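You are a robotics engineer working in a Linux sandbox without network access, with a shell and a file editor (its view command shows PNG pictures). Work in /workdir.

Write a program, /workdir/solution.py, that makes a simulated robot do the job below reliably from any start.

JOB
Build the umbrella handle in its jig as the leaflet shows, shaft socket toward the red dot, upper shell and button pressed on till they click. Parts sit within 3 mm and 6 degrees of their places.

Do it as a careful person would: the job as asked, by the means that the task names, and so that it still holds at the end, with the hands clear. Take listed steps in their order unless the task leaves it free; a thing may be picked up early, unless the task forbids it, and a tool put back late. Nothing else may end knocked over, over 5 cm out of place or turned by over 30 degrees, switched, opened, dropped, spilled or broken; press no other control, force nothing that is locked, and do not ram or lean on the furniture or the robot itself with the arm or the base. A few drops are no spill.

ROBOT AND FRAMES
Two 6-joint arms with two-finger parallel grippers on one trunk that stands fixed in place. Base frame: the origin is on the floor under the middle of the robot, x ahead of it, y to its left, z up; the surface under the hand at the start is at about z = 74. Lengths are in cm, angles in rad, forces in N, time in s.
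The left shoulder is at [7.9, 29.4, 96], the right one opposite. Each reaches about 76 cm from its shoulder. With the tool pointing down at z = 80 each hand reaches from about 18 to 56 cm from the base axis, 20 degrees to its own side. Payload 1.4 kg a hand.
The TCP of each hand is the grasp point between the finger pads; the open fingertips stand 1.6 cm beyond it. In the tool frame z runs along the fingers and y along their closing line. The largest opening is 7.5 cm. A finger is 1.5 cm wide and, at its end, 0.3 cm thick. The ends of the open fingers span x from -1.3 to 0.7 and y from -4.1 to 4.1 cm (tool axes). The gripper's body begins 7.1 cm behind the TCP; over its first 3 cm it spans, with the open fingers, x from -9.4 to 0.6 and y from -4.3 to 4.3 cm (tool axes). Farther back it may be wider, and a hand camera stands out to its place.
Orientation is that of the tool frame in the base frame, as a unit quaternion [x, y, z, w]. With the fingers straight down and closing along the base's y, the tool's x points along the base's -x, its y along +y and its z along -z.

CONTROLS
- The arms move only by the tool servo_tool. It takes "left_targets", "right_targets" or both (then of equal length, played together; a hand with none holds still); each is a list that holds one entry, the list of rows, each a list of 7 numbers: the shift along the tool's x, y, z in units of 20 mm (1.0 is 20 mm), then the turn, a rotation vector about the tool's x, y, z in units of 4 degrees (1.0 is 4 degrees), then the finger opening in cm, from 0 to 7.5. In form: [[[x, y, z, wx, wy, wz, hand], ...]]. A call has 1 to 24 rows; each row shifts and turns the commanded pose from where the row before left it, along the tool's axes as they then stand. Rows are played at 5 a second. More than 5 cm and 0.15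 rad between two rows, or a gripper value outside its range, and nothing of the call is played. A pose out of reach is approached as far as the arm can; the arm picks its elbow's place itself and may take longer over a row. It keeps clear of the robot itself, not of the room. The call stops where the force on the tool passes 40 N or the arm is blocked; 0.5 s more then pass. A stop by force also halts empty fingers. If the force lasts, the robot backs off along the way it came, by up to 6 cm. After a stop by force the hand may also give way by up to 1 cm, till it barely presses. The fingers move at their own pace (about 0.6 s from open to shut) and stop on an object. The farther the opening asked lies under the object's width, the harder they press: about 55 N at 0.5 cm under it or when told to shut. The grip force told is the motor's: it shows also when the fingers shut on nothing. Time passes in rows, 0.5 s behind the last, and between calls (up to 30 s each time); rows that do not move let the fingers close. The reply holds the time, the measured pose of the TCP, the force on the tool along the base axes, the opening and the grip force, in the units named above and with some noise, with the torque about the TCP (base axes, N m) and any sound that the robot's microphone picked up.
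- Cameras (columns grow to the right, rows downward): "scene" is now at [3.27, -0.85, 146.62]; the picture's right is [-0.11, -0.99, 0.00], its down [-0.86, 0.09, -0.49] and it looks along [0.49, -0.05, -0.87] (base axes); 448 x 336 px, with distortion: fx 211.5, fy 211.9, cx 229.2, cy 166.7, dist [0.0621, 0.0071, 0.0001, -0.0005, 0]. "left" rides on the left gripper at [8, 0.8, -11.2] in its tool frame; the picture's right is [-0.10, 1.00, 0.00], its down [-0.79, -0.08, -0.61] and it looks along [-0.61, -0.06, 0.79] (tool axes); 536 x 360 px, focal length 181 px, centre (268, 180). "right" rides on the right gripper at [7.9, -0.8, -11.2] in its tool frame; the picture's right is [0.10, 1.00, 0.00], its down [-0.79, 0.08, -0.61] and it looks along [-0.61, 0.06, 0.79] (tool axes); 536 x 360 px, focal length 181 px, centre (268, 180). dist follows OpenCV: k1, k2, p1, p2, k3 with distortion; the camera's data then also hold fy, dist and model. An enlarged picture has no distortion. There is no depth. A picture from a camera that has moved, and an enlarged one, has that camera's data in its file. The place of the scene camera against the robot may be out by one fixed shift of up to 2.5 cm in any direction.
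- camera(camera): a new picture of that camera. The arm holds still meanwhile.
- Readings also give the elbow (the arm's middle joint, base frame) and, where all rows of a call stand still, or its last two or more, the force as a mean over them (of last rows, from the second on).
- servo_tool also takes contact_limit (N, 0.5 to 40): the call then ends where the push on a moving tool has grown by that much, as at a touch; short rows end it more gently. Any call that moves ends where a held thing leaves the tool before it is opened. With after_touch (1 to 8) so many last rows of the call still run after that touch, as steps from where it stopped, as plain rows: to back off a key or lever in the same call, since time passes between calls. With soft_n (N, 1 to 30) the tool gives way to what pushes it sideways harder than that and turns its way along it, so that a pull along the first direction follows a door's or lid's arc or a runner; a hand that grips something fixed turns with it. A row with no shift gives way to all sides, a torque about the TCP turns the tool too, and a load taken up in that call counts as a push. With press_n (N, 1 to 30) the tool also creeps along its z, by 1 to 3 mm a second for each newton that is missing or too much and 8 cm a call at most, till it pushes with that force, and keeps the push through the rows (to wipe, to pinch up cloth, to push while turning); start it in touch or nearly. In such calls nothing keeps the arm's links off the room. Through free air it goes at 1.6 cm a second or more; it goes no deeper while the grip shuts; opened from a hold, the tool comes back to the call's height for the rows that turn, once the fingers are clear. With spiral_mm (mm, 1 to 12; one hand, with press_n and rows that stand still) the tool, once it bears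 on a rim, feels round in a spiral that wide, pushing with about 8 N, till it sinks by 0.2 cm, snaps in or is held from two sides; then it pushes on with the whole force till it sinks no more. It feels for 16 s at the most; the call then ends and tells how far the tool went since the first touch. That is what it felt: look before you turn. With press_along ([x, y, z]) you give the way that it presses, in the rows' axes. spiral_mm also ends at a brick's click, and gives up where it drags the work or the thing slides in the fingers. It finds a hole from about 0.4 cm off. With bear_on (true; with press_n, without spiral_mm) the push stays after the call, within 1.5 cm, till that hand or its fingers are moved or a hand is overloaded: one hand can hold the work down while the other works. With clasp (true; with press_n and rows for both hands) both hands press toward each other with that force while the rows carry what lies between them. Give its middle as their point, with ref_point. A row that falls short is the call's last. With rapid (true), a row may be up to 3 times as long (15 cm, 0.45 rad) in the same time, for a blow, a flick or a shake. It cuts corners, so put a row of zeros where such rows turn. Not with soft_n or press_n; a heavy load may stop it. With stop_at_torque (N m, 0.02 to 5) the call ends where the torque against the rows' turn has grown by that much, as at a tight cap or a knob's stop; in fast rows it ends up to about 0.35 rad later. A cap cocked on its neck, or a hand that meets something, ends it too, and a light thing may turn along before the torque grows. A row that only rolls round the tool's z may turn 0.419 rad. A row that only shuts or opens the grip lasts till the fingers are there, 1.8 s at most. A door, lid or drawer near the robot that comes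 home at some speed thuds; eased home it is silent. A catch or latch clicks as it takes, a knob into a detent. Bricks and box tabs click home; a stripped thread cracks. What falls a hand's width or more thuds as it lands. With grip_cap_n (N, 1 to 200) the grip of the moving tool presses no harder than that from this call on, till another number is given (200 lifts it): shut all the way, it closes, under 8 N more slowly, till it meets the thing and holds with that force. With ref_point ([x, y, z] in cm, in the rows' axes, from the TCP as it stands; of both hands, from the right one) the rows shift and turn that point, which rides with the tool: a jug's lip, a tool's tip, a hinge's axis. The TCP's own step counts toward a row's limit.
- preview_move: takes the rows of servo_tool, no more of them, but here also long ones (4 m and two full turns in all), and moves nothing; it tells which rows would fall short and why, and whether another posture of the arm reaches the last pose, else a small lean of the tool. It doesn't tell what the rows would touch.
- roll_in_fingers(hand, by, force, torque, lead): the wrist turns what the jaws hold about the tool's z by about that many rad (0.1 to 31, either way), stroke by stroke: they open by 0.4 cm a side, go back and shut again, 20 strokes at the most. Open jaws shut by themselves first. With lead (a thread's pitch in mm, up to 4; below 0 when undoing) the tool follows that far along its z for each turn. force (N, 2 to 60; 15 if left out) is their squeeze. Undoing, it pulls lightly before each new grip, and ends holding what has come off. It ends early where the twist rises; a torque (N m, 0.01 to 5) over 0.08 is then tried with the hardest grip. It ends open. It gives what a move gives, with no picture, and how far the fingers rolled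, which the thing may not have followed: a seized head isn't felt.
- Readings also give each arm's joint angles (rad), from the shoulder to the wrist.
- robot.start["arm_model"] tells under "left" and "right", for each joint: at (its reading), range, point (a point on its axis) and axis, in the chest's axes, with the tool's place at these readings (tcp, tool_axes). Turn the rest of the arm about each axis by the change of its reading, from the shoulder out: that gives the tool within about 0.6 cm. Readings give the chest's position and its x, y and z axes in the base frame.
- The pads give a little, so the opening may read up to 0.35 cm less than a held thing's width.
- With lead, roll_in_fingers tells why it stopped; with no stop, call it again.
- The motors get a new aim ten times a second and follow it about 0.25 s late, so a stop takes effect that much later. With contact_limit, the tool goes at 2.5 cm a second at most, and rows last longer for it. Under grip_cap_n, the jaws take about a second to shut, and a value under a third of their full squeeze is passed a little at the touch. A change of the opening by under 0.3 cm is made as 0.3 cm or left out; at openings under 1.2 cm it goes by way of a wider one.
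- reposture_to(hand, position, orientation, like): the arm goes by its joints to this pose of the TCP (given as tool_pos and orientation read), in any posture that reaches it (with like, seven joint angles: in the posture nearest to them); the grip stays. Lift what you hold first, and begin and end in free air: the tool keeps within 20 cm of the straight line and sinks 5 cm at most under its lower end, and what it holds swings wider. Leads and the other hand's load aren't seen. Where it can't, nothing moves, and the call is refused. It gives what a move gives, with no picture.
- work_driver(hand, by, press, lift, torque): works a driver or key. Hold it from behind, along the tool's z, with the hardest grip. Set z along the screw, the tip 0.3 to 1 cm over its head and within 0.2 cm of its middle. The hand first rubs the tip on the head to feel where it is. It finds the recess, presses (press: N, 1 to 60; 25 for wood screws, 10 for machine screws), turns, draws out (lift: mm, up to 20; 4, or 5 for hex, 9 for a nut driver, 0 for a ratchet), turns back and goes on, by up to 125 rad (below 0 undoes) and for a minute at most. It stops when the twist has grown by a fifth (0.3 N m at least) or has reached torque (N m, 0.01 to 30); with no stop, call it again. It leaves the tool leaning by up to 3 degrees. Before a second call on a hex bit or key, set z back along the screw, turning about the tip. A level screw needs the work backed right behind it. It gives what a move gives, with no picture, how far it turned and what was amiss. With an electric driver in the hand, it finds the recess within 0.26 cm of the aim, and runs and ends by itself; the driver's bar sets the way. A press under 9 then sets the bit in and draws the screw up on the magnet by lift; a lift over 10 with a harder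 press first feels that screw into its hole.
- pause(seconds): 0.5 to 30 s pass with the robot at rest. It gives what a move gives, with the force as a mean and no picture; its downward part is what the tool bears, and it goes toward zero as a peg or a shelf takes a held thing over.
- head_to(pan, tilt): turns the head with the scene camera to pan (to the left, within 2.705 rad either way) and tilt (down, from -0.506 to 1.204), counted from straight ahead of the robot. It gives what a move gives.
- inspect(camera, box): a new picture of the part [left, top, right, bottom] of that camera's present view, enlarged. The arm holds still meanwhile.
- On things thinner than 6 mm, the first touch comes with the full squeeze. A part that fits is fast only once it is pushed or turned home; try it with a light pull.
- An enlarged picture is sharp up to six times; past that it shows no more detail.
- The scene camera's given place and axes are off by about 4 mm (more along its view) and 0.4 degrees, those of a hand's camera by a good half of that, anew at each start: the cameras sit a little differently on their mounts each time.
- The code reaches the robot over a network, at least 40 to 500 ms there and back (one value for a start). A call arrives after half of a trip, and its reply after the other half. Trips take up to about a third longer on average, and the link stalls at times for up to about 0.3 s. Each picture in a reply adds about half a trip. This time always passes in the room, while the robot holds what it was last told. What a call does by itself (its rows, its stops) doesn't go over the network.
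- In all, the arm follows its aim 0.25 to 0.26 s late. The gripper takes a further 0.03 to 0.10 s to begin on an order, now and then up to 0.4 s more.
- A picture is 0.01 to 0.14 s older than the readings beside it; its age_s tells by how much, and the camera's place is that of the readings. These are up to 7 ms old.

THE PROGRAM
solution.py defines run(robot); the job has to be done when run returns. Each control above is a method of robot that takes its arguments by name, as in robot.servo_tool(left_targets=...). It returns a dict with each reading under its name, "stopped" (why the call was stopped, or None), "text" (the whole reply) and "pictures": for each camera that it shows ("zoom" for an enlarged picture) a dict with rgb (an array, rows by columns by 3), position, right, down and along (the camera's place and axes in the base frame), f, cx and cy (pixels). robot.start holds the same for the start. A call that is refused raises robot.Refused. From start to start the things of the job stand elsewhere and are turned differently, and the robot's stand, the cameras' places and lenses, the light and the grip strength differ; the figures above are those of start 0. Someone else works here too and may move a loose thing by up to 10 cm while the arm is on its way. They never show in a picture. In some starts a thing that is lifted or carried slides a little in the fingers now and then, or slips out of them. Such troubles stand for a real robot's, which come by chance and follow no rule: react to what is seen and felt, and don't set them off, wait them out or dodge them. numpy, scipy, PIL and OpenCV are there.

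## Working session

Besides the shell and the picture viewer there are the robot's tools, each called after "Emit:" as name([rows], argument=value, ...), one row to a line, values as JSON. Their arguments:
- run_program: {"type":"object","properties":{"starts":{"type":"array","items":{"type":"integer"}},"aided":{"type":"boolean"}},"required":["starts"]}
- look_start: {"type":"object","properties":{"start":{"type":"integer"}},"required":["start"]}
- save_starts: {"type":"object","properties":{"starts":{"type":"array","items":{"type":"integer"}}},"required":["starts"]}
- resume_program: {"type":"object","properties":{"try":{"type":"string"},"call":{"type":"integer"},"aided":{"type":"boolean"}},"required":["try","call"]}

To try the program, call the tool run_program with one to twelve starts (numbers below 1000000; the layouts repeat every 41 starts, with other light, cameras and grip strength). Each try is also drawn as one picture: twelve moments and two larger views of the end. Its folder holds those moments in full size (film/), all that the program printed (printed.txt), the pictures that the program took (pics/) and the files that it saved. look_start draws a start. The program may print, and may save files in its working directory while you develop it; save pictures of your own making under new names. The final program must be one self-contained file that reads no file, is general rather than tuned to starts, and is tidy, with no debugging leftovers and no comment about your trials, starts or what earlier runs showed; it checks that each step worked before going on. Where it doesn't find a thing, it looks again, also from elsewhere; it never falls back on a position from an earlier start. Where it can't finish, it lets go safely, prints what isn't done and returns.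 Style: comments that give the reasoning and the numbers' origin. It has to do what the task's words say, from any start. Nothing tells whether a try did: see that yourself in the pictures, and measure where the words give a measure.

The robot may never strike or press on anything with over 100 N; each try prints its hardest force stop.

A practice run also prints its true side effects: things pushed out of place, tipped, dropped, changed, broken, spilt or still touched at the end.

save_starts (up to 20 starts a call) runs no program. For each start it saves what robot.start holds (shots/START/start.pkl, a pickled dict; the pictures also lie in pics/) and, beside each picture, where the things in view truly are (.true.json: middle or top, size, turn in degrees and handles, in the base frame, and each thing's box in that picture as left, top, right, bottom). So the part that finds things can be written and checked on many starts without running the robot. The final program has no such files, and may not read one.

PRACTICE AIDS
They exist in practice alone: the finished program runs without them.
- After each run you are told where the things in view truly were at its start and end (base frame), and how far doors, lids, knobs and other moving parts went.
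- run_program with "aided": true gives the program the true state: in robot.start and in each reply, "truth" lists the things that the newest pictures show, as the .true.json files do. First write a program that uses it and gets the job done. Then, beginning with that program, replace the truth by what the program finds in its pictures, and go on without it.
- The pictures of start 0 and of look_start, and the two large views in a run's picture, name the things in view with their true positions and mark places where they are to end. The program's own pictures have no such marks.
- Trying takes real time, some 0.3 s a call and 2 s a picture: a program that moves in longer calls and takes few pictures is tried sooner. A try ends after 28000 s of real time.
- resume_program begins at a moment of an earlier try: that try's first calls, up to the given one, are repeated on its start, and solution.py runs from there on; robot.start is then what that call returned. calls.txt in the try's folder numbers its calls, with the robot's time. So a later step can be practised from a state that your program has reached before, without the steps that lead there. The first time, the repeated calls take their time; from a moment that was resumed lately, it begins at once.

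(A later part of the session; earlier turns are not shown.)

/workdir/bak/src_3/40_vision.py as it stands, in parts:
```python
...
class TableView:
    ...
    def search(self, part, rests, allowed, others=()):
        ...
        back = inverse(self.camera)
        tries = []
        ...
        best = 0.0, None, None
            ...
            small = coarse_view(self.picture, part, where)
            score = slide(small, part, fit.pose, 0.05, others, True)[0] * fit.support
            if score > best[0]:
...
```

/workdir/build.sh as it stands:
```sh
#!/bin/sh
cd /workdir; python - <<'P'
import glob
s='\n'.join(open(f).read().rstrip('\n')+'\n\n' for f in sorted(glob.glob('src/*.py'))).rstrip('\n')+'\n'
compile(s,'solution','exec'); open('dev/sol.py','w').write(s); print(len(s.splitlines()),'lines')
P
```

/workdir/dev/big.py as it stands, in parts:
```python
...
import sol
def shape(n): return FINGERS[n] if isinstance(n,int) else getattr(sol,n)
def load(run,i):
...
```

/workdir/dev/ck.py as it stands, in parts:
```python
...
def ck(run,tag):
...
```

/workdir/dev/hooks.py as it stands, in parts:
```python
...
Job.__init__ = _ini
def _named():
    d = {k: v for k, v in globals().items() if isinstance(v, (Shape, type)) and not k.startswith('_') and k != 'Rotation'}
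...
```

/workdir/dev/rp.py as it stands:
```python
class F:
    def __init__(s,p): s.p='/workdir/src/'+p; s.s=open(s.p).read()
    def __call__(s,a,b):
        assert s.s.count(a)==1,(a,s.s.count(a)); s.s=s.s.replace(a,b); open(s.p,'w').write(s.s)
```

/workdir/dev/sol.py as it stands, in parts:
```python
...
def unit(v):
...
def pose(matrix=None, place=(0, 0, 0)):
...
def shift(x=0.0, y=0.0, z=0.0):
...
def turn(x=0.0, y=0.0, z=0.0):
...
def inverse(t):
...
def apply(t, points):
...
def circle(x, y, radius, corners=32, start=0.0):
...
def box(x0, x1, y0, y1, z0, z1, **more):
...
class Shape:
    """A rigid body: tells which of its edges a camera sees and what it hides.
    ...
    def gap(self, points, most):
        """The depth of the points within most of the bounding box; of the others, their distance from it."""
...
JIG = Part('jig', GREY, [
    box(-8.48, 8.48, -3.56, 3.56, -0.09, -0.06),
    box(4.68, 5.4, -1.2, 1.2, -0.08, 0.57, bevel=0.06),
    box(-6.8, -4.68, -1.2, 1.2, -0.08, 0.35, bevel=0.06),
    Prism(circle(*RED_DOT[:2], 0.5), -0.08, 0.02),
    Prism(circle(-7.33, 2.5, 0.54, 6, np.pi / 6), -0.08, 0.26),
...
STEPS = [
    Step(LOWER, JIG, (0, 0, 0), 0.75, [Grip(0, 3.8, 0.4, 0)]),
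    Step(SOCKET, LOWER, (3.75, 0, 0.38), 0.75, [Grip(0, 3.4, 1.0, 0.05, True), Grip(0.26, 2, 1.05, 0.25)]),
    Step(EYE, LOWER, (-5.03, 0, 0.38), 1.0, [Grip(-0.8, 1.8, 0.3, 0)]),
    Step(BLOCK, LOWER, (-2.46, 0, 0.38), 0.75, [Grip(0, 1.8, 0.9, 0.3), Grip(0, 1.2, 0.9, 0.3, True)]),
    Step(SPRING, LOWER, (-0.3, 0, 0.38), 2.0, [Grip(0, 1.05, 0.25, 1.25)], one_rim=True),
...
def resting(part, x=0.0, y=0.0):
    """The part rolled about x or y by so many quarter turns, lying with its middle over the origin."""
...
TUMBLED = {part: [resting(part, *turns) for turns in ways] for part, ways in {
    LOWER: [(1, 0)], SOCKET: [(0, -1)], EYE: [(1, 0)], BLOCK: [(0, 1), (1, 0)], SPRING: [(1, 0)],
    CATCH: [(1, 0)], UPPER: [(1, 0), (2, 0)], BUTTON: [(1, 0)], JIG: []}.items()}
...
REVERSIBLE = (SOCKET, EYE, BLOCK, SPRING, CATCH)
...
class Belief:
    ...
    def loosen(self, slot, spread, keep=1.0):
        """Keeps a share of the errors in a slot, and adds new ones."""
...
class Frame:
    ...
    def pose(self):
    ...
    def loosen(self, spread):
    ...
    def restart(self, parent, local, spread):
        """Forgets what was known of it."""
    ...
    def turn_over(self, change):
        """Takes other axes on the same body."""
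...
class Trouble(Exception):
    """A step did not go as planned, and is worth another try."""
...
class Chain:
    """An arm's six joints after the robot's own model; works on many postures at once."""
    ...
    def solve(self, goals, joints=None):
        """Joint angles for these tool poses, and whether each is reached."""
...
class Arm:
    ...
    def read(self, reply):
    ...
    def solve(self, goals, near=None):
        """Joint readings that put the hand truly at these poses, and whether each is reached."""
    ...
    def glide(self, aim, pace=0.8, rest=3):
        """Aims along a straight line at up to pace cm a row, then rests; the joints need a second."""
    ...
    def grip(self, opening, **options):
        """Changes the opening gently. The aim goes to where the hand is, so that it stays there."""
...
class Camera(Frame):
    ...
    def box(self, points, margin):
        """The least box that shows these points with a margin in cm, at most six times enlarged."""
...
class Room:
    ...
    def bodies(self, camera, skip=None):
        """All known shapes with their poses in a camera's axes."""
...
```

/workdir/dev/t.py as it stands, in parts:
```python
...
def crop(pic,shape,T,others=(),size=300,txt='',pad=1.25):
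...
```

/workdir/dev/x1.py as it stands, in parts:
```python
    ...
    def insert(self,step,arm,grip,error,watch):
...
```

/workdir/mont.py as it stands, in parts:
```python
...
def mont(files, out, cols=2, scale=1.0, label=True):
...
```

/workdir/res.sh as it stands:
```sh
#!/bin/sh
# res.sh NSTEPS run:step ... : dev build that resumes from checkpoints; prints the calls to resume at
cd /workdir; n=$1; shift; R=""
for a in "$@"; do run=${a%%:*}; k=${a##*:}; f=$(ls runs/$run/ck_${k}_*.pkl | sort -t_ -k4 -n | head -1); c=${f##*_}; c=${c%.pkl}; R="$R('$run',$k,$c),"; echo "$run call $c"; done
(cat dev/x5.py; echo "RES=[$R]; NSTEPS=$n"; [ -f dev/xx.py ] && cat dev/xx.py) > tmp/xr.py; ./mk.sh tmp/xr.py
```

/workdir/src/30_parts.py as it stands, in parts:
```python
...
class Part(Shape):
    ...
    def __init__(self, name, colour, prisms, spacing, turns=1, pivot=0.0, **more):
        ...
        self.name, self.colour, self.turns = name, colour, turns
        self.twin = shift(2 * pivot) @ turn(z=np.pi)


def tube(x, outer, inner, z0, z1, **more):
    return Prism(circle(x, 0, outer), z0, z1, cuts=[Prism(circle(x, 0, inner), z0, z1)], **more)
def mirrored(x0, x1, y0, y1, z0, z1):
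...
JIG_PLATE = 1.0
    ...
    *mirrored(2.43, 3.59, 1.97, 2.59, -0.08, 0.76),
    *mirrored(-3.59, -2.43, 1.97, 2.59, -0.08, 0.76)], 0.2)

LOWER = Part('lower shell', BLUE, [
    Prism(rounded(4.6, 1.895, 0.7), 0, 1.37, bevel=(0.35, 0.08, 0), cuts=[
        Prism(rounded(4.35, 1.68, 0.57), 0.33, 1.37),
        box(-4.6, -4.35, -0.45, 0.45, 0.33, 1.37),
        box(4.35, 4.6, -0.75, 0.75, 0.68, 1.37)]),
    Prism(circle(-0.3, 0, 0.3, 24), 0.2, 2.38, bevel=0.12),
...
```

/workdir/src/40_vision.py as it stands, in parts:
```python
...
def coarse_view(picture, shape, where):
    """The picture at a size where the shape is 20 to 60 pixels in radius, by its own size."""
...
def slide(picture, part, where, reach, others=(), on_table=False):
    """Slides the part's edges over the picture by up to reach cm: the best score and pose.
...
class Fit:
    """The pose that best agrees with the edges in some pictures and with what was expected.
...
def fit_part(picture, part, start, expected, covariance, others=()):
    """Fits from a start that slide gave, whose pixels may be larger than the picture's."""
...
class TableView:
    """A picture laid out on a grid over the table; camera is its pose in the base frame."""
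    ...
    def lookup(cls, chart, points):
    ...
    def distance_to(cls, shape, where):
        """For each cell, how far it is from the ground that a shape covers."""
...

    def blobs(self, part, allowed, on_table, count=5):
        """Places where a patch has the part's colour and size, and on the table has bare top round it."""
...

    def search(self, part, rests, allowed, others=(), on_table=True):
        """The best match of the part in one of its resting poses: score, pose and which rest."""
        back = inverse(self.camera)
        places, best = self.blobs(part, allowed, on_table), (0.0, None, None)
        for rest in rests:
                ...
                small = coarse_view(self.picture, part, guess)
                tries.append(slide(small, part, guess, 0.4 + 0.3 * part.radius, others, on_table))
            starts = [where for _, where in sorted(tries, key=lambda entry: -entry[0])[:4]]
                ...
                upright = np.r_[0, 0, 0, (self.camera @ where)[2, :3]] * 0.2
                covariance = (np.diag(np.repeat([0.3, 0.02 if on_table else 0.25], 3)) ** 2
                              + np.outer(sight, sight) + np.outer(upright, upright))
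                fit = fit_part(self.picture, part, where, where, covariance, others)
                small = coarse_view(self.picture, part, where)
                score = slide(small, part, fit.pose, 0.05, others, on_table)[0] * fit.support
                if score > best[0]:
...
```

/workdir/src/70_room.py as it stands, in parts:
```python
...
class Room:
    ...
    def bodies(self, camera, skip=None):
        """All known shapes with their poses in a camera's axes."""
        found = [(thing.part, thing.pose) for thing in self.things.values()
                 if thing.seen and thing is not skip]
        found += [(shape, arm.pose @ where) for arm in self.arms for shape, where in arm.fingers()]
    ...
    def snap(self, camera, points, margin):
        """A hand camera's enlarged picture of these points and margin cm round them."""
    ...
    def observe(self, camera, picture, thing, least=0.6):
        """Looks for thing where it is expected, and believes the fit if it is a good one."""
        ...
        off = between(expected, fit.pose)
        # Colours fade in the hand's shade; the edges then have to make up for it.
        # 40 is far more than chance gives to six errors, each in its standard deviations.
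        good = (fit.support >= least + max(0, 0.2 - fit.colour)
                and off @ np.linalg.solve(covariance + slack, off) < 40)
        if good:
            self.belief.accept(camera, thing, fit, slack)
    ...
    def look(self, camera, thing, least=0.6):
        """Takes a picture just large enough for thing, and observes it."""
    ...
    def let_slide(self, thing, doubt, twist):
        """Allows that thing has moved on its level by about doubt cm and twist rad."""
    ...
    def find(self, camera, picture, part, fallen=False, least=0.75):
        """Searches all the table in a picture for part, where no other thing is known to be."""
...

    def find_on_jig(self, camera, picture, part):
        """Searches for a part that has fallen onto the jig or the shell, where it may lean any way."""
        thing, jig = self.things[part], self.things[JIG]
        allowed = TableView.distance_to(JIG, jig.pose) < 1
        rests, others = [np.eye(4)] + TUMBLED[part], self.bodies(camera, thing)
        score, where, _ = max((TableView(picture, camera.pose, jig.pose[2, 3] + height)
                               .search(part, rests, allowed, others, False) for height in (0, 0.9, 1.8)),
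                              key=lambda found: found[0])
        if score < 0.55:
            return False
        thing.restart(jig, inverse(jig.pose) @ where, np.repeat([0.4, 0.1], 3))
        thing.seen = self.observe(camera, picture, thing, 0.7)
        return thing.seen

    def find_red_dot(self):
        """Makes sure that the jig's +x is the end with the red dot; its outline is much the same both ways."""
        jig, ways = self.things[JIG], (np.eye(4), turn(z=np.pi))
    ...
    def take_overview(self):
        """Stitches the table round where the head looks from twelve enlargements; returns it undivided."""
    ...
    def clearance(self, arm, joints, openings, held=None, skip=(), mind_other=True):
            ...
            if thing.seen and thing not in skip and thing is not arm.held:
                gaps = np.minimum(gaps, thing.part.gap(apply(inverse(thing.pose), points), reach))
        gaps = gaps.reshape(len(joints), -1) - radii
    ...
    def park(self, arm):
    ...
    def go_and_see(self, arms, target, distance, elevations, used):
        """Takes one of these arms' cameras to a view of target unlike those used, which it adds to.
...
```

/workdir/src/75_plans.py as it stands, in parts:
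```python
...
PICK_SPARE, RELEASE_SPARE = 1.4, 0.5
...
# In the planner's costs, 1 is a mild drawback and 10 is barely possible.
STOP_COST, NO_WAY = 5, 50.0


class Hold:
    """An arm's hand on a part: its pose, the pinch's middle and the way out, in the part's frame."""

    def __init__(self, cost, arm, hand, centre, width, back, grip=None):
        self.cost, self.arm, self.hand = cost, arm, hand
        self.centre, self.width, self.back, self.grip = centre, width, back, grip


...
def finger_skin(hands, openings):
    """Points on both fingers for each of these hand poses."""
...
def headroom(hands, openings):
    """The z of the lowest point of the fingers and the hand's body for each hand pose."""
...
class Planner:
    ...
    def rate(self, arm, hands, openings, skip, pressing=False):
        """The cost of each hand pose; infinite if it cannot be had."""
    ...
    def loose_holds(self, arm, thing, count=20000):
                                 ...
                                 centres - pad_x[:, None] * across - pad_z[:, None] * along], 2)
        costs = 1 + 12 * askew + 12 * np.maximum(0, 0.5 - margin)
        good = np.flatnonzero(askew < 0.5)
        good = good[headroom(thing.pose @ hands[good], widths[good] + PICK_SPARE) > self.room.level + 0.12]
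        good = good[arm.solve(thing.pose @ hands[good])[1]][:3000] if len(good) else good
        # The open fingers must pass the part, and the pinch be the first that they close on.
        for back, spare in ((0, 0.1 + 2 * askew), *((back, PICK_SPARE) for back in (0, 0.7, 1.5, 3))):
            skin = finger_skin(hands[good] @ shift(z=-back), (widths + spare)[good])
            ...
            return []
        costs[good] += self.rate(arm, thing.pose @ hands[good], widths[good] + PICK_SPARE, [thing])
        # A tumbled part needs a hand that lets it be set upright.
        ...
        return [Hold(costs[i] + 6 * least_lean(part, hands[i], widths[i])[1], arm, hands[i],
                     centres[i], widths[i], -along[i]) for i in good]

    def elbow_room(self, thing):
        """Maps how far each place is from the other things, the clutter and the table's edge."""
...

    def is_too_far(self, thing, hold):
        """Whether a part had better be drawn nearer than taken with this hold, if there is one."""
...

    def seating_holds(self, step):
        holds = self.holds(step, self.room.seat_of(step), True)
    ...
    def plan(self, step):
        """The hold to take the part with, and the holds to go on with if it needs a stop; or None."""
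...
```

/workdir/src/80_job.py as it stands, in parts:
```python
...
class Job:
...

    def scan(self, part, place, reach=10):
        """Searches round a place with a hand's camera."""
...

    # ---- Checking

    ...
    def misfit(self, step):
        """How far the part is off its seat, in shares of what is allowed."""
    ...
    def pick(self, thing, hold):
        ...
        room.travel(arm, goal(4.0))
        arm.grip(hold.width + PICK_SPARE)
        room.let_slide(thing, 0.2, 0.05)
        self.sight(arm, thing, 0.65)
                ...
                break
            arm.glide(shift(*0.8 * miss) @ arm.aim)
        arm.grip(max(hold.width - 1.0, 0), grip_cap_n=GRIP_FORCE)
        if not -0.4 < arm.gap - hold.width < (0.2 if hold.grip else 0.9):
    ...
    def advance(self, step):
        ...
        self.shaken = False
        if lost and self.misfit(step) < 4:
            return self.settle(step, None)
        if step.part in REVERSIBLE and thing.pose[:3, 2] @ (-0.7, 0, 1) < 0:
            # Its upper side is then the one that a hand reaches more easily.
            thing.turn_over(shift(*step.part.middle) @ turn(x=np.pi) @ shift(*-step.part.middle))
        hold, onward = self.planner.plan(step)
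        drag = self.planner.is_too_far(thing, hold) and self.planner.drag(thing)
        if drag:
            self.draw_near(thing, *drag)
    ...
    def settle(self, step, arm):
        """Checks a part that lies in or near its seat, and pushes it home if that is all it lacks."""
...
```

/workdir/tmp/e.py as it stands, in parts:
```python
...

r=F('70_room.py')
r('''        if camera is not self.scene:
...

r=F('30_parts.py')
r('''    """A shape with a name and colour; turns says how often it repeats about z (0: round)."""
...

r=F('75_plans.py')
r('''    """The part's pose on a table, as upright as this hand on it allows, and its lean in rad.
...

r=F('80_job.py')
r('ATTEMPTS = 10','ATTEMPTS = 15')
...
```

```bash
cd /workdir; cp -r src bak/src_10; grep -A1 ">> find_on_jig" runs/041_start74/log.txt | grep "#" | cut -c1-150; cat dev/t.py | head -40; grep -i "strap\|eye" runs/041_start74/printed.txt | tail -3; nproc
```

```text
[ 176   370.9] #070 left  strap eye    BAD sup 0.49 col 0.39 share 0.25 chi   0.9 d 27 off [-0.093 -0.084  0.283] [-0.1  2.2  2.4] 
[ 248   576.9] #080 right strap eye    BAD sup 0.57 col 0.95 share 0.47 chi   1.5 d 16 off [ 0.123  0.051 -0.123] [ 4.1 -3.   4. ] 
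[ 310   799.6] #086 left  strap eye    BAD sup 0.68 col 0.94 share 0.48 chi   0.2 d 24 off [ 0.008  0.128 -0.074] [-0.6 -1.7 -0.5] 
[ 319   852.9] #088 right strap eye    ok  sup 0.83 col 0.81 share 0.58 chi   0.8 d 23 off [-0.022 -0.003  0.059] [-5.1  0.7 -0.5] 
[ 357   990.3] #094 left  strap eye    BAD sup 0.39 col 0.13 share 0.13 chi   2.4 d 22 off [-0.331  0.101 -0.468] [-3.1  0.6  0.4] 
[ 362  1021.2] #096 left  strap eye    ok  sup 0.83 col 0.60 share 0.14 chi   1.8 d 21 off [-0.099 -0.129 -0.154] [-2.9 -3.4 -5.3] 
[ 370  1068.9] #099 left  strap eye    ok  sup 0.73 col 0.87 share 0.91 chi   0.1 d 14 off [ 0.002  0.067 -0.029] [0.2 0.5 1.8] 
[ 387  1138.4] #104 left  strap eye    ok  sup 0.77 col 0.71 share 0.71 chi   1.3 d 19 off [0.038 0.125 0.095] [-0.5  2.8 -5.5] 
[ 428  1286.1] #111 left  strap eye    ok  sup 0.74 col 0.84 share 0.83 chi   0.1 d 16 off [0.015 0.089 0.053] [ 0.7 -0.9  1. ] 
[ 495  1530.9] #120 left  strap eye    BAD sup 0.70 col 0.33 share 0.32 chi   0.7 d 26 off [-0.164  0.22   0.015] [-0.2  0.8  2.6] 
[ 520  1620.2] #123 left  strap eye    ok  sup 0.91 col 0.91 share 0.07 chi   1.4 d 22 off [-0.01  -0.067  0.051] [ 2.5 -5.  -3.6] 
[ 536  1686.3] #128 left  strap eye    BAD sup 0.67 col 0.84 share 0.52 chi   0.0 d 24 off [ 0.001 -0.002  0.002] [-0.6 -0.2 -0. ] 
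[ 557  1749.1] #130 left  strap eye    ok  sup 0.80 col 0.73 share 0.23 chi   0.8 d 21 off [-0.055 -0.069 -0.085] [-4.4  0.3  1.6] 
[ 564  1794.4] #133 left  strap eye    BAD sup 0.62 col 0.95 share 0.12 chi   0.1 d 19 off [-0.048 -0.08  -0.015] [-0.6  1.2 -0.6] 
[ 584  1850.0] #135 right strap eye    ok  sup 0.70 col 0.75 share 0.32 chi   0.0 d 19 off [-0.003 -0.008  0.013] [-0.8 -0.1  0.5] 
[ 626  2004.4] #141 right strap eye    ok  sup 0.84 col 0.85 share 0.43 chi   0.0 d 21 off [ 0.023 -0.038 -0.034] [ 0.  -0.5  0.4] 
[ 644  2087.9] #146 left  strap eye    ok  sup 0.75 col 0.87 share 0.57 chi   0.1 d 20 off [-0.018  0.025  0.071] [ 0.9  1.  -0.2] 
import sys,glob,pickle,time,os
sys.path.insert(0,'/workdir'); from mont import mont
from sol import *
np.set_printoptions(precision=3, suppress=True, linewidth=200)
PARTS8=[LOWER,SOCKET,EYE,BLOCK,SPRING,CATCH,UPPER,BUTTON]
def campose(p):
    U,_,V=np.linalg.svd(np.c_[p['right'],p['down'],p['along']]); return pose(U@V,p['position'])
def tpose(t): return shift(*t['centre'][:2],t['foot_top_z'][0])@turn(z=np.radians(t['yaw']))
def tget(truth,part):
    for n,t in truth.items():
        if part.name in n: return t
def bgr(pic,g=180): return np.ascontiguousarray(np.clip(pic.colours*np.array([1.05,1,.82])*g,0,255).astype(np.uint8)[:,:,::-1])
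def crop(pic,shape,T,others=(),size=300,txt='',pad=1.25):
    c=pic.project(apply(T,shape.middle)); r=pad*shape.radius*pic.f/T[2,3]; s=size/(2*r)
    A=np.array([[s,0,size/2-s*c[0]],[0,s,size/2-s*c[1]]]); im=cv2.warpAffine(bgr(pic),A,(size,size),flags=cv2.INTER_CUBIC)
    e=Edges(pic,shape,T,others)
    for (u,v),o in zip(e.pixels*s+A[:,2],e.outline): cv2.circle(im,(int(round(u)),int(round(v))),0,(0,255,0) if o else (255,0,255),-1)
    cv2.putText(im,txt,(2,12),0,0.42,(0,255,255),1); return im
def mosaic(D):
    tiles=[l['pic'] for l in D['log'] if l['tag']=='tile']; rgb,f,c=stitch(tiles); i=c.astype(int)
    tab=commonest_colour(rgb[i[1]-120:i[1]+200:4,i[0]-200:i[0]+250:4])
    return Picture((rgb+DARK)/tab,f,c),campose(tiles[0]),tab
strap eye: the strap eye is not where it was
Giving up: the strap eye would not go into its place
Not in place: strap eye, lock block, spring, catch, upper shell, button
2
```

```bash
cd /workdir; cat > tmp/e1.py <<'E'
import sys; sys.path.insert(0,'dev')
from rp import F
r=F('40_vision.py')
r('''def commonest_colour(rgb):''','''def landed(part, where, bodies):
    """The pose moved along the line of sight to where the part first rests on one of the bodies."""
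    sight = unit(apply(where, part.middle))
    for depth in np.arange(-3, 2, 0.1):
        at = shift(*depth * sight) @ where
        if any(shape.gap(apply(inverse(place) @ at, part.point), 0).min() < -0.1 for shape, place in bodies):
            break
    return at


def search_leaning(picture, part, guesses, bodies):
    """The best match of a part that lies on the bodies, leaning off one of these poses: score and pose."""
    chance, small = np.random.default_rng(0), coarse_view(picture, part, guesses[0])

    def wobble(where, spread, reach):
        """Slides the part after a random turn about its middle; the larger it is, the less it can lean."""
        lean = turn(*chance.normal(0, spread / part.radius ** 0.5, 3))
        return slide(small, part, where @ shift(*part.middle) @ lean @ shift(*-part.middle), reach)

    tries = [wobble(guesses[i % len(guesses)], 0.5, 0.4 + 0.3 * part.radius) for i in range(1500)]
    best = 0.0, None
    for score, where in sorted(tries, key=lambda entry: -entry[0])[:12]:
        for spread in np.geomspace(0.3, 0.06, 50):
            score, where = max((score, where), wobble(where, spread, 0.2), key=lambda entry: entry[0])
        for reaches in ((8, 5, 3), (3, 2, 2)):
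            where = landed(part, where, bodies)
            fit = Fit([(picture, part, np.eye(4), bodies)], where, where, np.diag([0.2] * 6) ** 2, reaches)
            where = fit.pose
        # The few edges of a part that is mostly hidden match too easily.
        best = max(best, (score * fit.support * min(1, 2 * fit.share), where), key=lambda entry: entry[0])
    return best


def commonest_colour(rgb):''')
E
python tmp/e1.py; ./build.sh; cat > dev/j1.py <<'E'
from big import *
import sys
run=sys.argv[1]; ims=[]
for i in map(int,sys.argv[2].split(',')):
    D=load(run,i); pic,cam,part=D['pic'],D['cam'],D['shape']
    jig=[cam@w for s,w in D['oth'] if s is JIG]
    if not jig: print(i,'no jig'); continue
    jig=jig[0]; t0=time.time()
    view=TableView(pic,cam,jig[2,3]+0.7)
    places=view.blobs(part,TableView.distance_to(JIG,jig)<2,False,2)
    rests=[shift(*-part.middle*(1,1,0))]+TUMBLED[part]
    guesses=[inverse(cam)@shift(*p,view.level)@turn(z=y)@r for p in places for r in rests for y in np.arange(0,6.28,0.2)]
    sc,w=search_leaning(pic,part,guesses,D['oth'])
    T=inverse(jig)@cam@w
    f=Fit([(pic,part,np.eye(4),D['oth'])],w,w,np.diag([0.2]*6)**2,(2,))
    print(i,round(sc,2),'sup %.2f share %.2f'%(f.support,f.share),apply(T,part.middle).round(2),'x',T[:3,0].round(2),'z',T[:3,2].round(2),'%.1fs'%(time.time()-t0))
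    ims.append(crop(pic,part,w,D['oth'],330,f'#{i} {sc:.2f}',1.6))
if os.path.exists('/workdir/tmp/a.png'): os.remove('/workdir/tmp/a.png')
mont(ims,'/workdir/tmp/a.png',4)
E
cd dev; python j1.py 041_start74 70,80,86,88,99,104,111,128,135,141,146,96
```

```text
2459 lines
70 1.06 sup 0.97 share 0.98 [-4.83 -0.17  1.44] x [0.94 0.09 0.32] z [-0.19 -0.64  0.74] 7.7s
80 1.05 sup 0.95 share 0.94 [-4.7  -0.14  1.92] x [0.97 0.11 0.23] z [-0.12 -0.62  0.78] 9.2s
86 1.0 sup 0.91 share 0.93 [-4.84 -0.12  1.48] x [0.95 0.1  0.3 ] z [-0.16 -0.66  0.73] 9.4s
88 0.67 sup 0.79 share 0.64 [-6.99 -2.94 -1.66] x [-0.99 -0.11  0.12] z [-0.02  0.79  0.61] 8.7s
99 1.08 sup 0.93 share 0.99 [-4.89 -0.12  1.5 ] x [0.94 0.09 0.32] z [-0.19 -0.65  0.74] 8.7s
104 0.66 sup 0.66 share 0.99 [-4.08 -0.63  2.54] x [0.93 0.06 0.36] z [-0.25 -0.59  0.76] 8.0s
111 0.89 sup 0.83 share 0.87 [-4.95 -0.09  1.59] x [0.97 0.23 0.11] z [ 0.05 -0.59  0.81] 8.8s
128 0.62 sup 0.58 share 0.98 [-3.92 -1.36  2.53] x [0.93 0.06 0.35] z [-0.25 -0.59  0.77] 9.1s
135 0.79 sup 0.83 share 0.45 [-5.51  0.36  1.58] x [0.96 0.12 0.26] z [-0.12 -0.66  0.74] 9.8s
141 0.71 sup 0.70 share 1.00 [-3.57 -0.66  2.56] x [0.95 0.01 0.31] z [-0.21 -0.73  0.66] 7.8s
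146 0.88 sup 0.85 share 0.96 [-4.92 -0.07  1.35] x [0.94 0.09 0.34] z [-0.21 -0.62  0.75] 10.3s
96 0.67 sup 0.67 share 0.53 [-11.07   1.    -1.45] x [-0.86  0.37 -0.34] z [0.08 0.78 0.63] 8.9s
```

View /workdir/tmp/a.png

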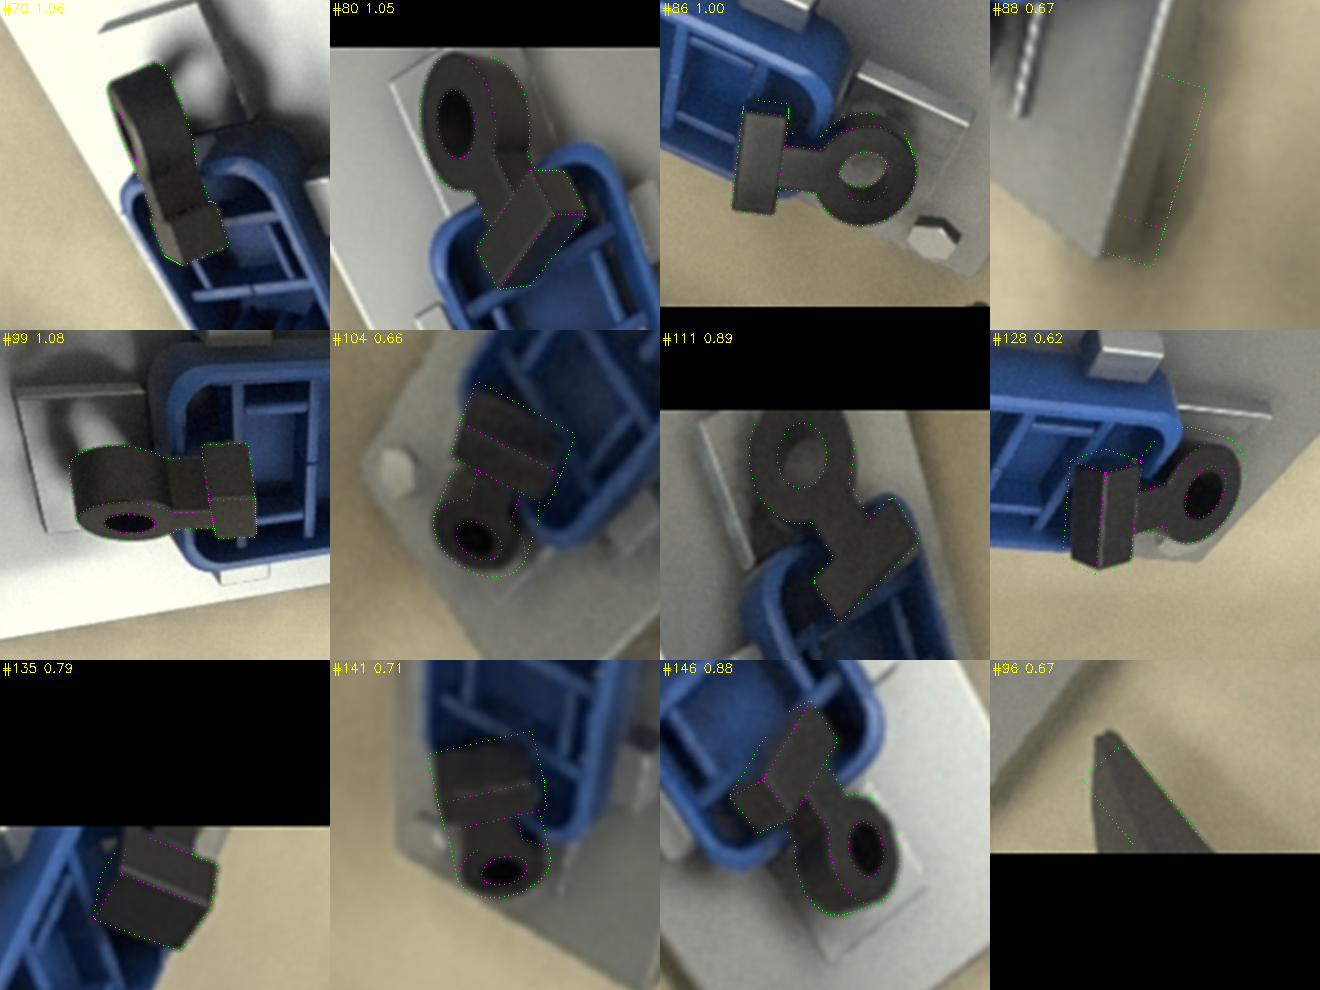

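```bash
cd /workdir; cat > tmp/e1.py <<'E'
import sys; sys.path.insert(0,'dev')
from rp import F
r=F('40_vision.py')
r('''        for reaches in ((8, 5, 3), (3, 2, 2)):
            where = landed(part, where, bodies)
            fit = Fit([(picture, part, np.eye(4), bodies)], where, where, np.diag([0.2] * 6) ** 2, reaches)
            where = fit.pose
        # The few edges of a part that is mostly hidden match too easily.
        best = max(best, (score * fit.support * min(1, 2 * fit.share), where), key=lambda entry: entry[0])
    return best
''','''        sight = np.r_[unit(inverse(where)[:3, 3]), 0, 0, 0]
        covariance = 0.2 ** 2 * np.eye(6) + np.outer(sight, sight)
        where = fit_part(picture, part, where, where, covariance).pose
        # Its distance is told either by its size or by what it lies on.
        for start in (where, landed(part, where, bodies)):
            fit = fit_part(picture, part, start, start, 0.2 ** 2 * np.eye(6), bodies)
            # The few edges of a part that is mostly hidden match too easily.
            best = max(best, (score * fit.support * min(1, 1.5 * fit.share), fit.pose), key=lambda entry: entry[0])
    return best
''')
E
python tmp/e1.py; ./build.sh; cd dev; python j1.py 041_start74 70,80,86,88,99,104,111,128,135,141,146,96
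```

```text
2461 lines
70 1.05 sup 0.96 share 0.99 [-4.84 -0.15  1.47] x [0.94 0.09 0.32] z [-0.19 -0.64  0.74] 8.7s
80 1.05 sup 0.94 share 0.93 [-4.68 -0.15  2.04] x [0.96 0.11 0.24] z [-0.12 -0.62  0.77] 8.8s
86 0.87 sup 0.79 share 0.98 [-4.87 -0.07  1.54] x [0.95 0.11 0.29] z [-0.07 -0.84  0.54] 8.5s
88 0.84 sup 0.94 share 0.72 [-5.09  0.48  1.  ] x [0.95 0.16 0.27] z [-0.12 -0.62  0.78] 9.4s
99 1.08 sup 0.94 share 0.99 [-4.88 -0.12  1.49] x [0.94 0.09 0.32] z [-0.19 -0.65  0.74] 9.0s
104 0.93 sup 0.93 share 0.83 [-4.93  0.06  1.32] x [0.95 0.1  0.29] z [-0.16 -0.65  0.74] 7.8s
111 0.92 sup 0.83 share 0.88 [-4.94 -0.17  1.7 ] x [0.96 0.24 0.13] z [ 0.05 -0.62  0.78] 8.3s
128 0.95 sup 0.92 share 0.89 [-4.9  -0.1   1.47] x [0.95 0.09 0.3 ] z [-0.18 -0.63  0.76] 8.8s
135 0.63 sup 0.88 share 0.46 [-5.06 -0.06  1.91] x [0.96 0.12 0.25] z [-0.12 -0.65  0.75] 9.2s
141 0.87 sup 0.87 share 0.78 [-4.96  0.12  1.22] x [0.96 0.13 0.24] z [-0.11 -0.63  0.77] 7.4s
146 0.91 sup 0.87 share 0.86 [-4.92 -0.09  1.  ] x [0.95 0.09 0.3 ] z [-0.18 -0.62  0.76] 8.4s
96 0.56 sup 0.74 share 0.82 [1.63 0.24 1.65] x [ 0.58  0.6  -0.56] z [ 0.75 -0.1   0.66] 7.8s
```

```bash
cd /workdir; cat > tmp/e1.py <<'E'
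import sys; sys.path.insert(0,'dev')
from rp import F
r=F('30_parts.py')
r('''        self.twin = shift(2 * pivot) @ turn(z=np.pi)
''','''        self.twin = shift(2 * pivot) @ turn(z=np.pi)
        # The shape by which it hides other things and stands in the way.
        self.solid = self
''')
r('''    *mirrored(-3.59, -2.43, 1.97, 2.59, -0.08, 0.76)], 0.2)
''','''    *mirrored(-3.59, -2.43, 1.97, 2.59, -0.08, 0.76)], 0.2)
JIG.solid = Shape([box(-8.48, 8.48, -3.56, 3.56, -JIG_PLATE, -0.06), *JIG.prisms[1:]], 1.0)
''')
r=F('70_room.py')
r('''        found = [(thing.part, thing.pose) for thing in self.things.values()
''','''        found = [(thing.part.solid, thing.pose) for thing in self.things.values()
''')
r('''thing.part.gap(apply(inverse(thing.pose), points), reach))''','''thing.part.solid.gap(apply(inverse(thing.pose), points), reach))''')
r('''        # Colours fade in the hand's shade; the edges then have to make up for it.
        # 40 is far more than chance gives to six errors, each in its standard deviations.
        good = (fit.support >= least + max(0, 0.2 - fit.colour)
                and off @ np.linalg.solve(covariance + slack, off) < 40)
''','''        # The edges have to make up for a colour that fades in the hand's shade, and for a small part's hidden share.
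        least += max(0, 0.2 - fit.colour) + 2 * max(0, 0.3 - fit.share) * (thing.part not in (JIG, LOWER))
        # 40 is far more than chance gives to six errors, each in its standard deviations.
        good = fit.support >= least and off @ np.linalg.solve(covariance + slack, off) < 40
''')
old=open('src/70_room.py').read()
a=old.index('    def find_on_jig('); b=old.index('    def find_red_dot')
r(old[a:b],'''    def find_on_jig(self, camera, picture, part):
        """Searches for a part that has fallen onto the jig or the shell, where it may lean any way."""
        thing, jig = self.things[part], self.things[JIG]
        # It lies about half way between the plate and the shell's rim.
        view = TableView(picture, camera.pose, jig.pose[2, 3] + 0.7)
        guesses = [inverse(view.camera) @ shift(*place, view.level) @ turn(z=yaw) @ rest
                   for place in view.blobs(part, view.distance_to(JIG, jig.pose) < 2, False, 3)
                   for yaw in np.arange(0, 2 * np.pi, 0.2) for rest in (resting(part), *TUMBLED[part])]
        score, where = search_leaning(picture, part, guesses, self.bodies(camera, thing)) if guesses else (0, None)
        if score < 0.65:
            return False
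        thing.restart(jig, inverse(jig.pose) @ view.camera @ where, np.repeat([0.5, 0.1], 3))
        thing.seen = self.observe(camera, picture, thing)
        return thing.seen

''')
r=F('40_vision.py')
r('''    def search(self, part, rests, allowed, others=(), on_table=True):
        """The best match of the part in one of its resting poses: score, pose and which rest."""
        back = inverse(self.camera)
        places, best = self.blobs(part, allowed, on_table), (0.0, None, None)''','''    def search(self, part, rests, allowed, others):
        """The best match of the part in one of its resting poses: score, pose and which rest."""
        back = inverse(self.camera)
        places, best = self.blobs(part, allowed, True, 5), (0.0, None, None)''')
r('''on_table, count=5):''','''on_table, count):''')
r('''0.4 + 0.3 * part.radius, others, on_table))''','''0.4 + 0.3 * part.radius, others, True))''')
r('''                covariance = (np.diag(np.repeat([0.3, 0.02 if on_table else 0.25], 3)) ** 2
                              + np.outer(sight, sight) + np.outer(upright, upright))''','''                covariance = np.diag(np.repeat([0.3, 0.02], 3)) ** 2 + np.outer(sight, sight) + np.outer(upright, upright)''')
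r('''fit.pose, 0.05, others, on_table)[0]''','''fit.pose, 0.05, others, True)[0]''')
r=F('80_job.py')
old=open('src/80_job.py').read()
a=old.index('    def scan('); b=old.index('    # ---- Checking')
r(old[a:b],'''    def confirm(self, thing):
        """Whether a find shows from another side too; a shadow or a false pose does not."""
        room = self.room
        arm = room.go_and_see(self.arms, apply(thing.pose, thing.part.middle), 19, (55, 70, 85), self.views)
        if arm:
            if thing.parent is self.things[JIG]:
                room.look(arm.camera, thing.parent)
            thing.loosen(np.repeat((0.15, 0.05), 3))
            thing.seen = room.look(arm.camera, thing, 0.68)
        return thing.seen

    def scan(self, part, place):
        """Searches the table within 10 cm of a place with a hand's camera, or the jig if the place is JIG."""
        room, thing, jig = self.room, self.things[part], self.things[JIG]
        if place is JIG:
            arm = room.go_and_see(self.arms, jig.pose[:3, 3], 20, (65, 75, 88), self.views)
            found = arm and room.look(arm.camera, jig) and room.find_on_jig(
                arm.camera, room.snap(arm.camera, apply(jig.pose, JIG.corners), 2), part)
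        else:
            target = np.r_[place[:2], room.level]
            arm = room.go_and_see(self.arms, target, 24, (45, 60, 75, 88), self.views)
            found = arm and room.find(
                arm.camera, room.snap(arm.camera, target + np.c_[circle(0, 0, 10, 8), np.zeros(8)], 1), part, True)
        return bool(found) and self.confirm(thing)

    def search(self, part):
        """Looks where the part last was, then with the head, then all over with the hands; true if found."""
        room, thing, jig = self.room, self.things[part], self.things[JIG].pose
        last = thing.pose[:3, 3] if thing.parent else jig[:3, 3]
        near = [JIG, last, JIG, last, JIG] if JIG.depth(apply(inverse(jig), [last]))[0] < 9 and self.shaken else [last]
        if thing.parent and any(self.scan(part, place) for place in near):
            return True
        for arm in self.arms:
            room.park(arm)
        room.take_overview()
        # From that far a letter on a box can pass for a small part, so the head only gives a hint.
        hints = [thing.pose[:3, 3]] if room.find(room.scene, room.overview, part, True, 0.5) else []
        thing.seen = False
        # Places 13 cm apart; those that the head does not see well come first.
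        grid = TableView.GRID[40::65, ::65].reshape(-1, 2)
        grid = grid[TableView.lookup(room.inland, grid) > -4]
        grid = grid[np.argsort(np.linalg.norm(grid - last[:2], axis=1) + 3 * TableView.lookup(room.free, grid))]
        return any(self.scan(part, place) for place in 2 * [*hints, last, JIG, *grid])

''')
r('''        arm.grip(hold.width + PICK_SPARE)
        room.let_slide(thing, 0.2, 0.05)''','''        arm.grip(hold.width + hold.spare)
        room.let_slide(thing, 0.2, 0.05)''')
r('''                break
            arm.glide(shift(*0.8 * miss) @ arm.aim)''','''                break
            if (arm.reading - arm.aim)[2, 3] > 1:
                raise Trouble(f'the fingers are held up over the {name}')
            arm.glide(shift(*0.8 * miss) @ arm.aim)''')
r('''        if lost and self.misfit(step) < 4:
            return self.settle(step, None)
        if step.part in REVERSIBLE and thing.pose[:3, 2] @ (-0.7, 0, 1) < 0:
            # Its upper side is then the one that a hand reaches more easily.
            thing.turn_over(shift(*step.part.middle) @ turn(x=np.pi) @ shift(*-step.part.middle))
''','''        if step.part in REVERSIBLE and thing.pose[:3, 2] @ (-0.7, 0, 1) < 0:
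            # Its upper side is then the one that a hand reaches more easily.
            thing.turn_over(shift(*step.part.middle) @ turn(x=np.pi) @ shift(*-step.part.middle))
        if lost and self.misfit(step) < 4:
            return self.settle(step, None)
''')
r('''self.planner.is_too_far(thing, hold) and''','''self.planner.needs_drag(thing, hold) and''')
r=F('75_plans.py')
r('''    """An arm's hand on a part: its pose, the pinch's middle and the way out, in the part's frame."""

    def __init__(self, cost, arm, hand, centre, width, back, grip=None):
        self.cost, self.arm, self.hand = cost, arm, hand
        self.centre, self.width, self.back, self.grip = centre, width, back, grip
''','''    """An arm's hand on a part: its pose, the pinch's middle and the way out, in the part's frame."""

    def __init__(self, cost, arm, hand, centre, width, back, grip=None, spare=PICK_SPARE):
        self.cost, self.arm, self.hand, self.back = cost, arm, hand, back
        self.centre, self.width, self.grip, self.spare = centre, width, grip, spare
''')
r('''        costs = 1 + 12 * askew + 12 * np.maximum(0, 0.5 - margin)
''','''        # Inside the shell there may be room only for a narrower opening.
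        spares = chance.choice([PICK_SPARE, PICK_SPARE / 2], count, p=(0.7, 0.3))
        costs = 1 + 12 * askew + 12 * np.maximum(0, 0.5 - margin) + 4 * (PICK_SPARE - spares)
        openings = widths + spares
''')
r('''headroom(thing.pose @ hands[good], widths[good] + PICK_SPARE)''','''headroom(thing.pose @ hands[good], openings[good])''')
r('''((back, PICK_SPARE) for back in (0, 0.7, 1.5, 3))''','''((back, spares) for back in (0, 0.7, 1.5, 3))''')
r('''self.rate(arm, thing.pose @ hands[good], widths[good] + PICK_SPARE, [thing])''','''self.rate(arm, thing.pose @ hands[good], openings[good], [thing])''')
r('''                     centres[i], widths[i], -along[i]) for i in good]''','''                     centres[i], widths[i], -along[i], spare=spares[i]) for i in good]''')
old=open('src/75_plans.py').read()
a=old.index('    def is_too_far('); b=old.index('    def seating_holds')
r(old[a:b],'''    def distance_from_arms(self, place):
        return min(np.linalg.norm(place[:2] - arm.chain.foot) for arm in self.room.arms)

    def needs_drag(self, thing, hold):
        """Whether a part on the table had better be moved than taken with this hold, if there is one."""
        if apply(thing.pose, thing.part.corners)[:, 2].min() > self.room.level + 0.5:
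            return False
        if hold is None or (hold.cost > 7 and len(self.mishaps) > 1):
            return True
        return (self.distance_from_arms(thing.pose[:3, 3]) > EASY_REACH
                and hold.arm.solve((thing.pose @ hold.hand)[None])[0][0, Chain.ELBOW] < 0.78)

    def hook(self, arm, thing, way):
        """The cost and pose of a hand whose shut fingertips, level with the part's top, can draw it along the way."""
        corners = apply(thing.pose, thing.part.corners)
        face = corners[corners[:, 2] > corners[:, 2].max() - 0.2]
        top, back = face.mean(0), -unit(way)
        edge = ((face - top) @ back).max()
        bearing = np.arctan2(*(top[:2] - arm.chain.foot)[::-1])
        angles = np.radians(list(itertools.product((-15, 0, 15), range(20, 66, 3), range(-90, 91, 15))))
        hands = np.array([turn(z=bearing + yaw) @ turn(y=np.pi - lean) @ turn(z=roll) for yaw, lean, roll in angles])
        tips = finger_skin(hands, 0)
        lowest = tips[np.arange(len(tips)), tips[..., 2].argmin(1)]
        # Past the edge the tips hook the part; on its top they slip by half of the way.
        for slip, reach in enumerate((edge + 0.8, edge + 0.3, 0.6 * edge, 0)):
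            hands[:, :3, 3] = top + reach * back - lowest
            costs = sum(self.rate(arm, shift(*share * way) @ hands, 0, [thing]) for share in (0, 0.5, 1))
            if np.isfinite(costs.min()):
                break
        return slip + 0.2 * costs.min(), hands[costs.argmin()]

    def drag(self, thing):
        """How to draw a part nearer or into the open: the arm, its hand and the way; or None."""
        corners, space, ways = apply(thing.pose, thing.part.corners), self.elbow_room(thing), []
        for length, (x, y) in itertools.product((4, 7), circle(0, 0, 1, 18)):
            track = np.linspace(0, length, 8)[:, None] * (x, y, 0)
            gaps = TableView.lookup(space, (corners + track[:, None]).reshape(-1, 3)).reshape(8, -1).min(1)
            # A part strays from a fingertip, so it has to keep off other things; 3 cm at the end leave room to take it.
            if gaps.min() >= min(gaps[0] - 0.2, 1.5):
                away = self.distance_from_arms(thing.pose[:3, 3] + track[-1])
                ways.append((max(away, EASY_REACH) + 2 * max(0, 3 - gaps[-1]) + 0.1 * length, track[-1]))
        options = [(np.inf, None)]
        for (cost, way), arm in itertools.product(sorted(ways, key=lambda way: way[0])[:5], self.room.arms):
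            more, hand = self.hook(arm, thing, way)
            options.append((cost + more, (arm, hand, way)))
        return min(options, key=lambda option: option[0])[1]

''')
r('''STOP_COST, NO_WAY = 5, 50.0
''','''STOP_COST, NO_WAY = 5, 50.0
# Up to this far from its base an arm can take a part with the hand well upright.
EASY_REACH = 55
''')
E
python tmp/e1.py; sed -i 's/^def _named():/JIG_SOLID = JIG.solid\ndef _named():/' dev/hooks.py; sed -i 's/^def shape(n): return FINGERS\[n\] if isinstance(n,int) else getattr(sol,n)/def shape(n): return FINGERS[n] if isinstance(n,int) else JIG.solid if n=="JIG_SOLID" else getattr(sol,n)/' dev/big.py; ./mk.sh
cat > tmp/c1.py <<'E'
import sys,time; sys.path.insert(0,'/workdir/dev')
from ck import *
for run,k in (('041_start76',4),('036_start45',4),('036_start51',2),('039_start46',3),('039_start59',5),('039_start60',6),('039_start67',3),('035_start78',1)):
    try: job=ck(run,k)
    except Exception as e: print(run,e); continue
    step=STEPS[k]; t=job.things[step.part]; t0=time.time()
    hold,onward=job.planner.plan(step)
    print(run,step.part.name,t.pose[:2,3].round(1),hold and (round(hold.cost,1),hold.arm.side,hold.spare),job.planner.needs_drag(t,hold),round(time.time()-t0))
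    d=job.planner.drag(t); print('   ',d and (d[0].side,(d[1]-t.pose)[:3,3].round(1),d[2].round(1),d[0].solve(d[1][None])[0].round(2)),round(job.planner.distance_from_arms(t.pose[:3,3]),1),d and round(job.planner.distance_from_arms(t.pose[:3,3]+d[2]),1),round(time.time()-t0))
E
python tmp/c1.py
```

```text
2490 lines
041_start76 spring [65.5  3.9] (np.float64(7.2), 'left', np.float64(1.4)) True 4
    ('left', array([-0.7, -1.2,  2.4]), array([-1.2,  6.9,  0. ]), array([[ 0.49,  1.16,  1.14,  0.06,  1.43, -1.48]])) 65.0 61.4 12
036_start45 spring [ 75.5 -16.2] None True 2
    ('right', array([-0. ,  0.2,  2.1]), array([-6.6, -2.4,  0. ]), array([[ 0.22,  1.37,  0.99, -0.32,  1.31, -1.1 ]])) 70.9 64.0 12
036_start51 strap eye [61.8 11. ] (np.float64(1.5), 'left', 1.4) True 1
    ('left', array([ 1.1, -1.4,  2.5]), array([-3.1,  2.6,  0. ]), array([[ 0.4 ,  1.09,  1.17,  0.36,  1.49, -1.75]])) 58.9 55.2 9
039_start46 lock block [63.4  1.6] (np.float64(2.7), 'left', 1.4) True 0
    ('left', array([ 0.4, -1.1,  3.1]), array([-5.4,  4.5,  0. ]), array([[ 0.52,  1.14,  1.14,  0.08,  1.43, -1.71]])) 64.1 57.3 8
039_start59 catch [72.9 -8.7] None True 2
    ('right', array([ 1. , -0.1,  2.1]), array([-6.6, -2.4,  0. ]), array([[ 0.22,  1.43,  0.86, -0.21,  1.51,  1.29]])) 70.2 63.2 13
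039_start60 upper shell [ 53.9 -16.7] (np.float64(0.0), 'right', 1.4) False 2
    ('left', array([-3.1,  0.3,  3.3]), array([4., 0., 0.]), array([[ 0.82,  1.1 ,  1.37, -0.2 ,  1.41, -1.7 ]])) 49.7 53.5 9
039_start67 lock block [ 64.1 -10.8] (np.float64(3.0), 'right', 1.4) True 0
    ('right', array([0.9, 0.9, 3.2]), array([-6.6, -2.4,  0. ]), array([[ 0.45,  1.14,  1.16,  0.07,  1.86, -0.77]])) 61.2 54.2 7
035_start78 shaft socket [0. 0.] None True 0
    None 30.6 None 14
```

```bash
cd /workdir; cat > tmp/e1.py <<'E'
import sys; sys.path.insert(0,'dev')
from rp import F
r=F('75_plans.py')
r('''        if hold is None or (hold.cost > 7 and len(self.mishaps) > 1):
            return True
        return (self.distance_from_arms(thing.pose[:3, 3]) > EASY_REACH
                and hold.arm.solve((thing.pose @ hold.hand)[None])[0][0, Chain.ELBOW] < 0.78)
''','''        if hold is None or self.distance_from_arms(thing.pose[:3, 3]) < EASY_REACH:
            return hold is None
        elbow = hold.arm.solve((thing.pose @ hold.hand)[None])[0][0, Chain.ELBOW]
        return elbow < 0.78 or (hold.cost > 7 and len(self.mishaps) > 1)
''')
E
python tmp/e1.py; python - <<'E'
import glob,re,numpy as np
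v=[]
for d in glob.glob('/workdir/runs/03[69]*')+glob.glob('/workdir/runs/041*'):
    on=False
    for l in open(d+'/log.txt'):
        if '>> pick' in l: on=True
        if 'grip_cap_n' in l or 'TROUBLE' in l: on=False
        m=re.search(r' gl .*r-a \[([^\]]*)\]',l)
        if on and m: v.append((float(m.group(1).split()[2]),d[-11:],l[:6]))
v.sort(reverse=True); print(v[:12],len(v))
E
./res.sh 1 041_start76:4 041_start74:2
```

```text
[(3.7, '039_start43', '[ 701 '), (3.12, '039_start43', '[ 699 '), (2.96, '041_start76', '[ 363 '), (2.94, '041_start76', '[ 339 '), (2.94, '039_start43', '[ 648 '), (2.53, '039_start43', '[ 697 '), (2.48, '041_start76', '[ 361 '), (2.46, '041_start76', '[ 337 '), (2.37, '039_start43', '[ 646 '), (2.0, '041_start76', '[ 359 '), (1.97, '041_start76', '[ 335 '), (1.91, '039_start43', '[ 695 ')] 1200
041_start76 call 275
041_start74 call 141
2490 lines
```

Emit:
resume_program(try="041_start76", call=275)

```text
start 76: the program ran to its end; ended at 739 s after 131 calls; force stops 0; side effects: none; picture: runs/042_start76/film.png
truly, at the start (base frame, cm): blue lower shell middle [42.1, 15.9, 75.2], turned -147.0 degrees; cream shaft socket middle [38.5, 6.0, 75.0], turned -34.0 degrees; white catch middle [53.1, 18.6, 74.5], turned -80.0 degrees; yellow lock block middle [41.0, 22.6, 74.8], turned 103.0 degrees; black strap eye middle [48.3, -5.4, 74.5], turned 15.0 degrees; blue upper shell middle [62.6, -14.3, 75.0], turned -134.0 degrees; red button middle [46.4, -0.4, 74.6], turned 106.0 degrees
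truly, at the end (base frame, cm): blue lower shell middle [54.7, 7.4, 76.2], turned -45.0 degrees; cream shaft socket middle [57.3, 4.8, 76.4], turned -45.0 degrees; steel spring middle [54.4, 7.6, 75.8], turned 51.0 degrees; white catch middle [53.1, 18.6, 74.5], turned -80.0 degrees; yellow lock block middle [53.0, 9.2, 76.2], turned -45.0 degrees; black strap eye middle [51.3, 10.9, 75.9], turned -45.0 degrees; blue upper shell middle [62.6, -14.3, 75.0], turned -134.0 degrees; red button middle [46.4, -0.4, 74.6], turned 106.0 degrees
truly, parts that move: light switch rocker turns from -7 (shut) to 7 (open) degrees: 7 at the start, 7 to 7 on the way, 7 at the end; small brown carton left bottom flap turns from 90 (shut) to 0 (open) degrees: 0 at the start, 0 to 0 on the way, 0 at the end; small brown carton front bottom flap turns from 90 (shut) to 0 (open) degrees: 0 at the start, 0 to 0 on the way, 0 at the end; small brown carton left top flap turns from 90 (shut) to 0 (open) degrees: 0 at the start, 0 to 0 on the way, 0 at the end; small brown carton left wall turns from 90 (shut) to 0 (open) degrees: 2 at the start, 2 to 2 on the way, 2 at the end
resumed 041_start76 4 275
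done ['lower shell', 'shaft socket', 'strap eye', 'lock block', 'spring']
calls 406 clock 739 real 363 cpu 50
```

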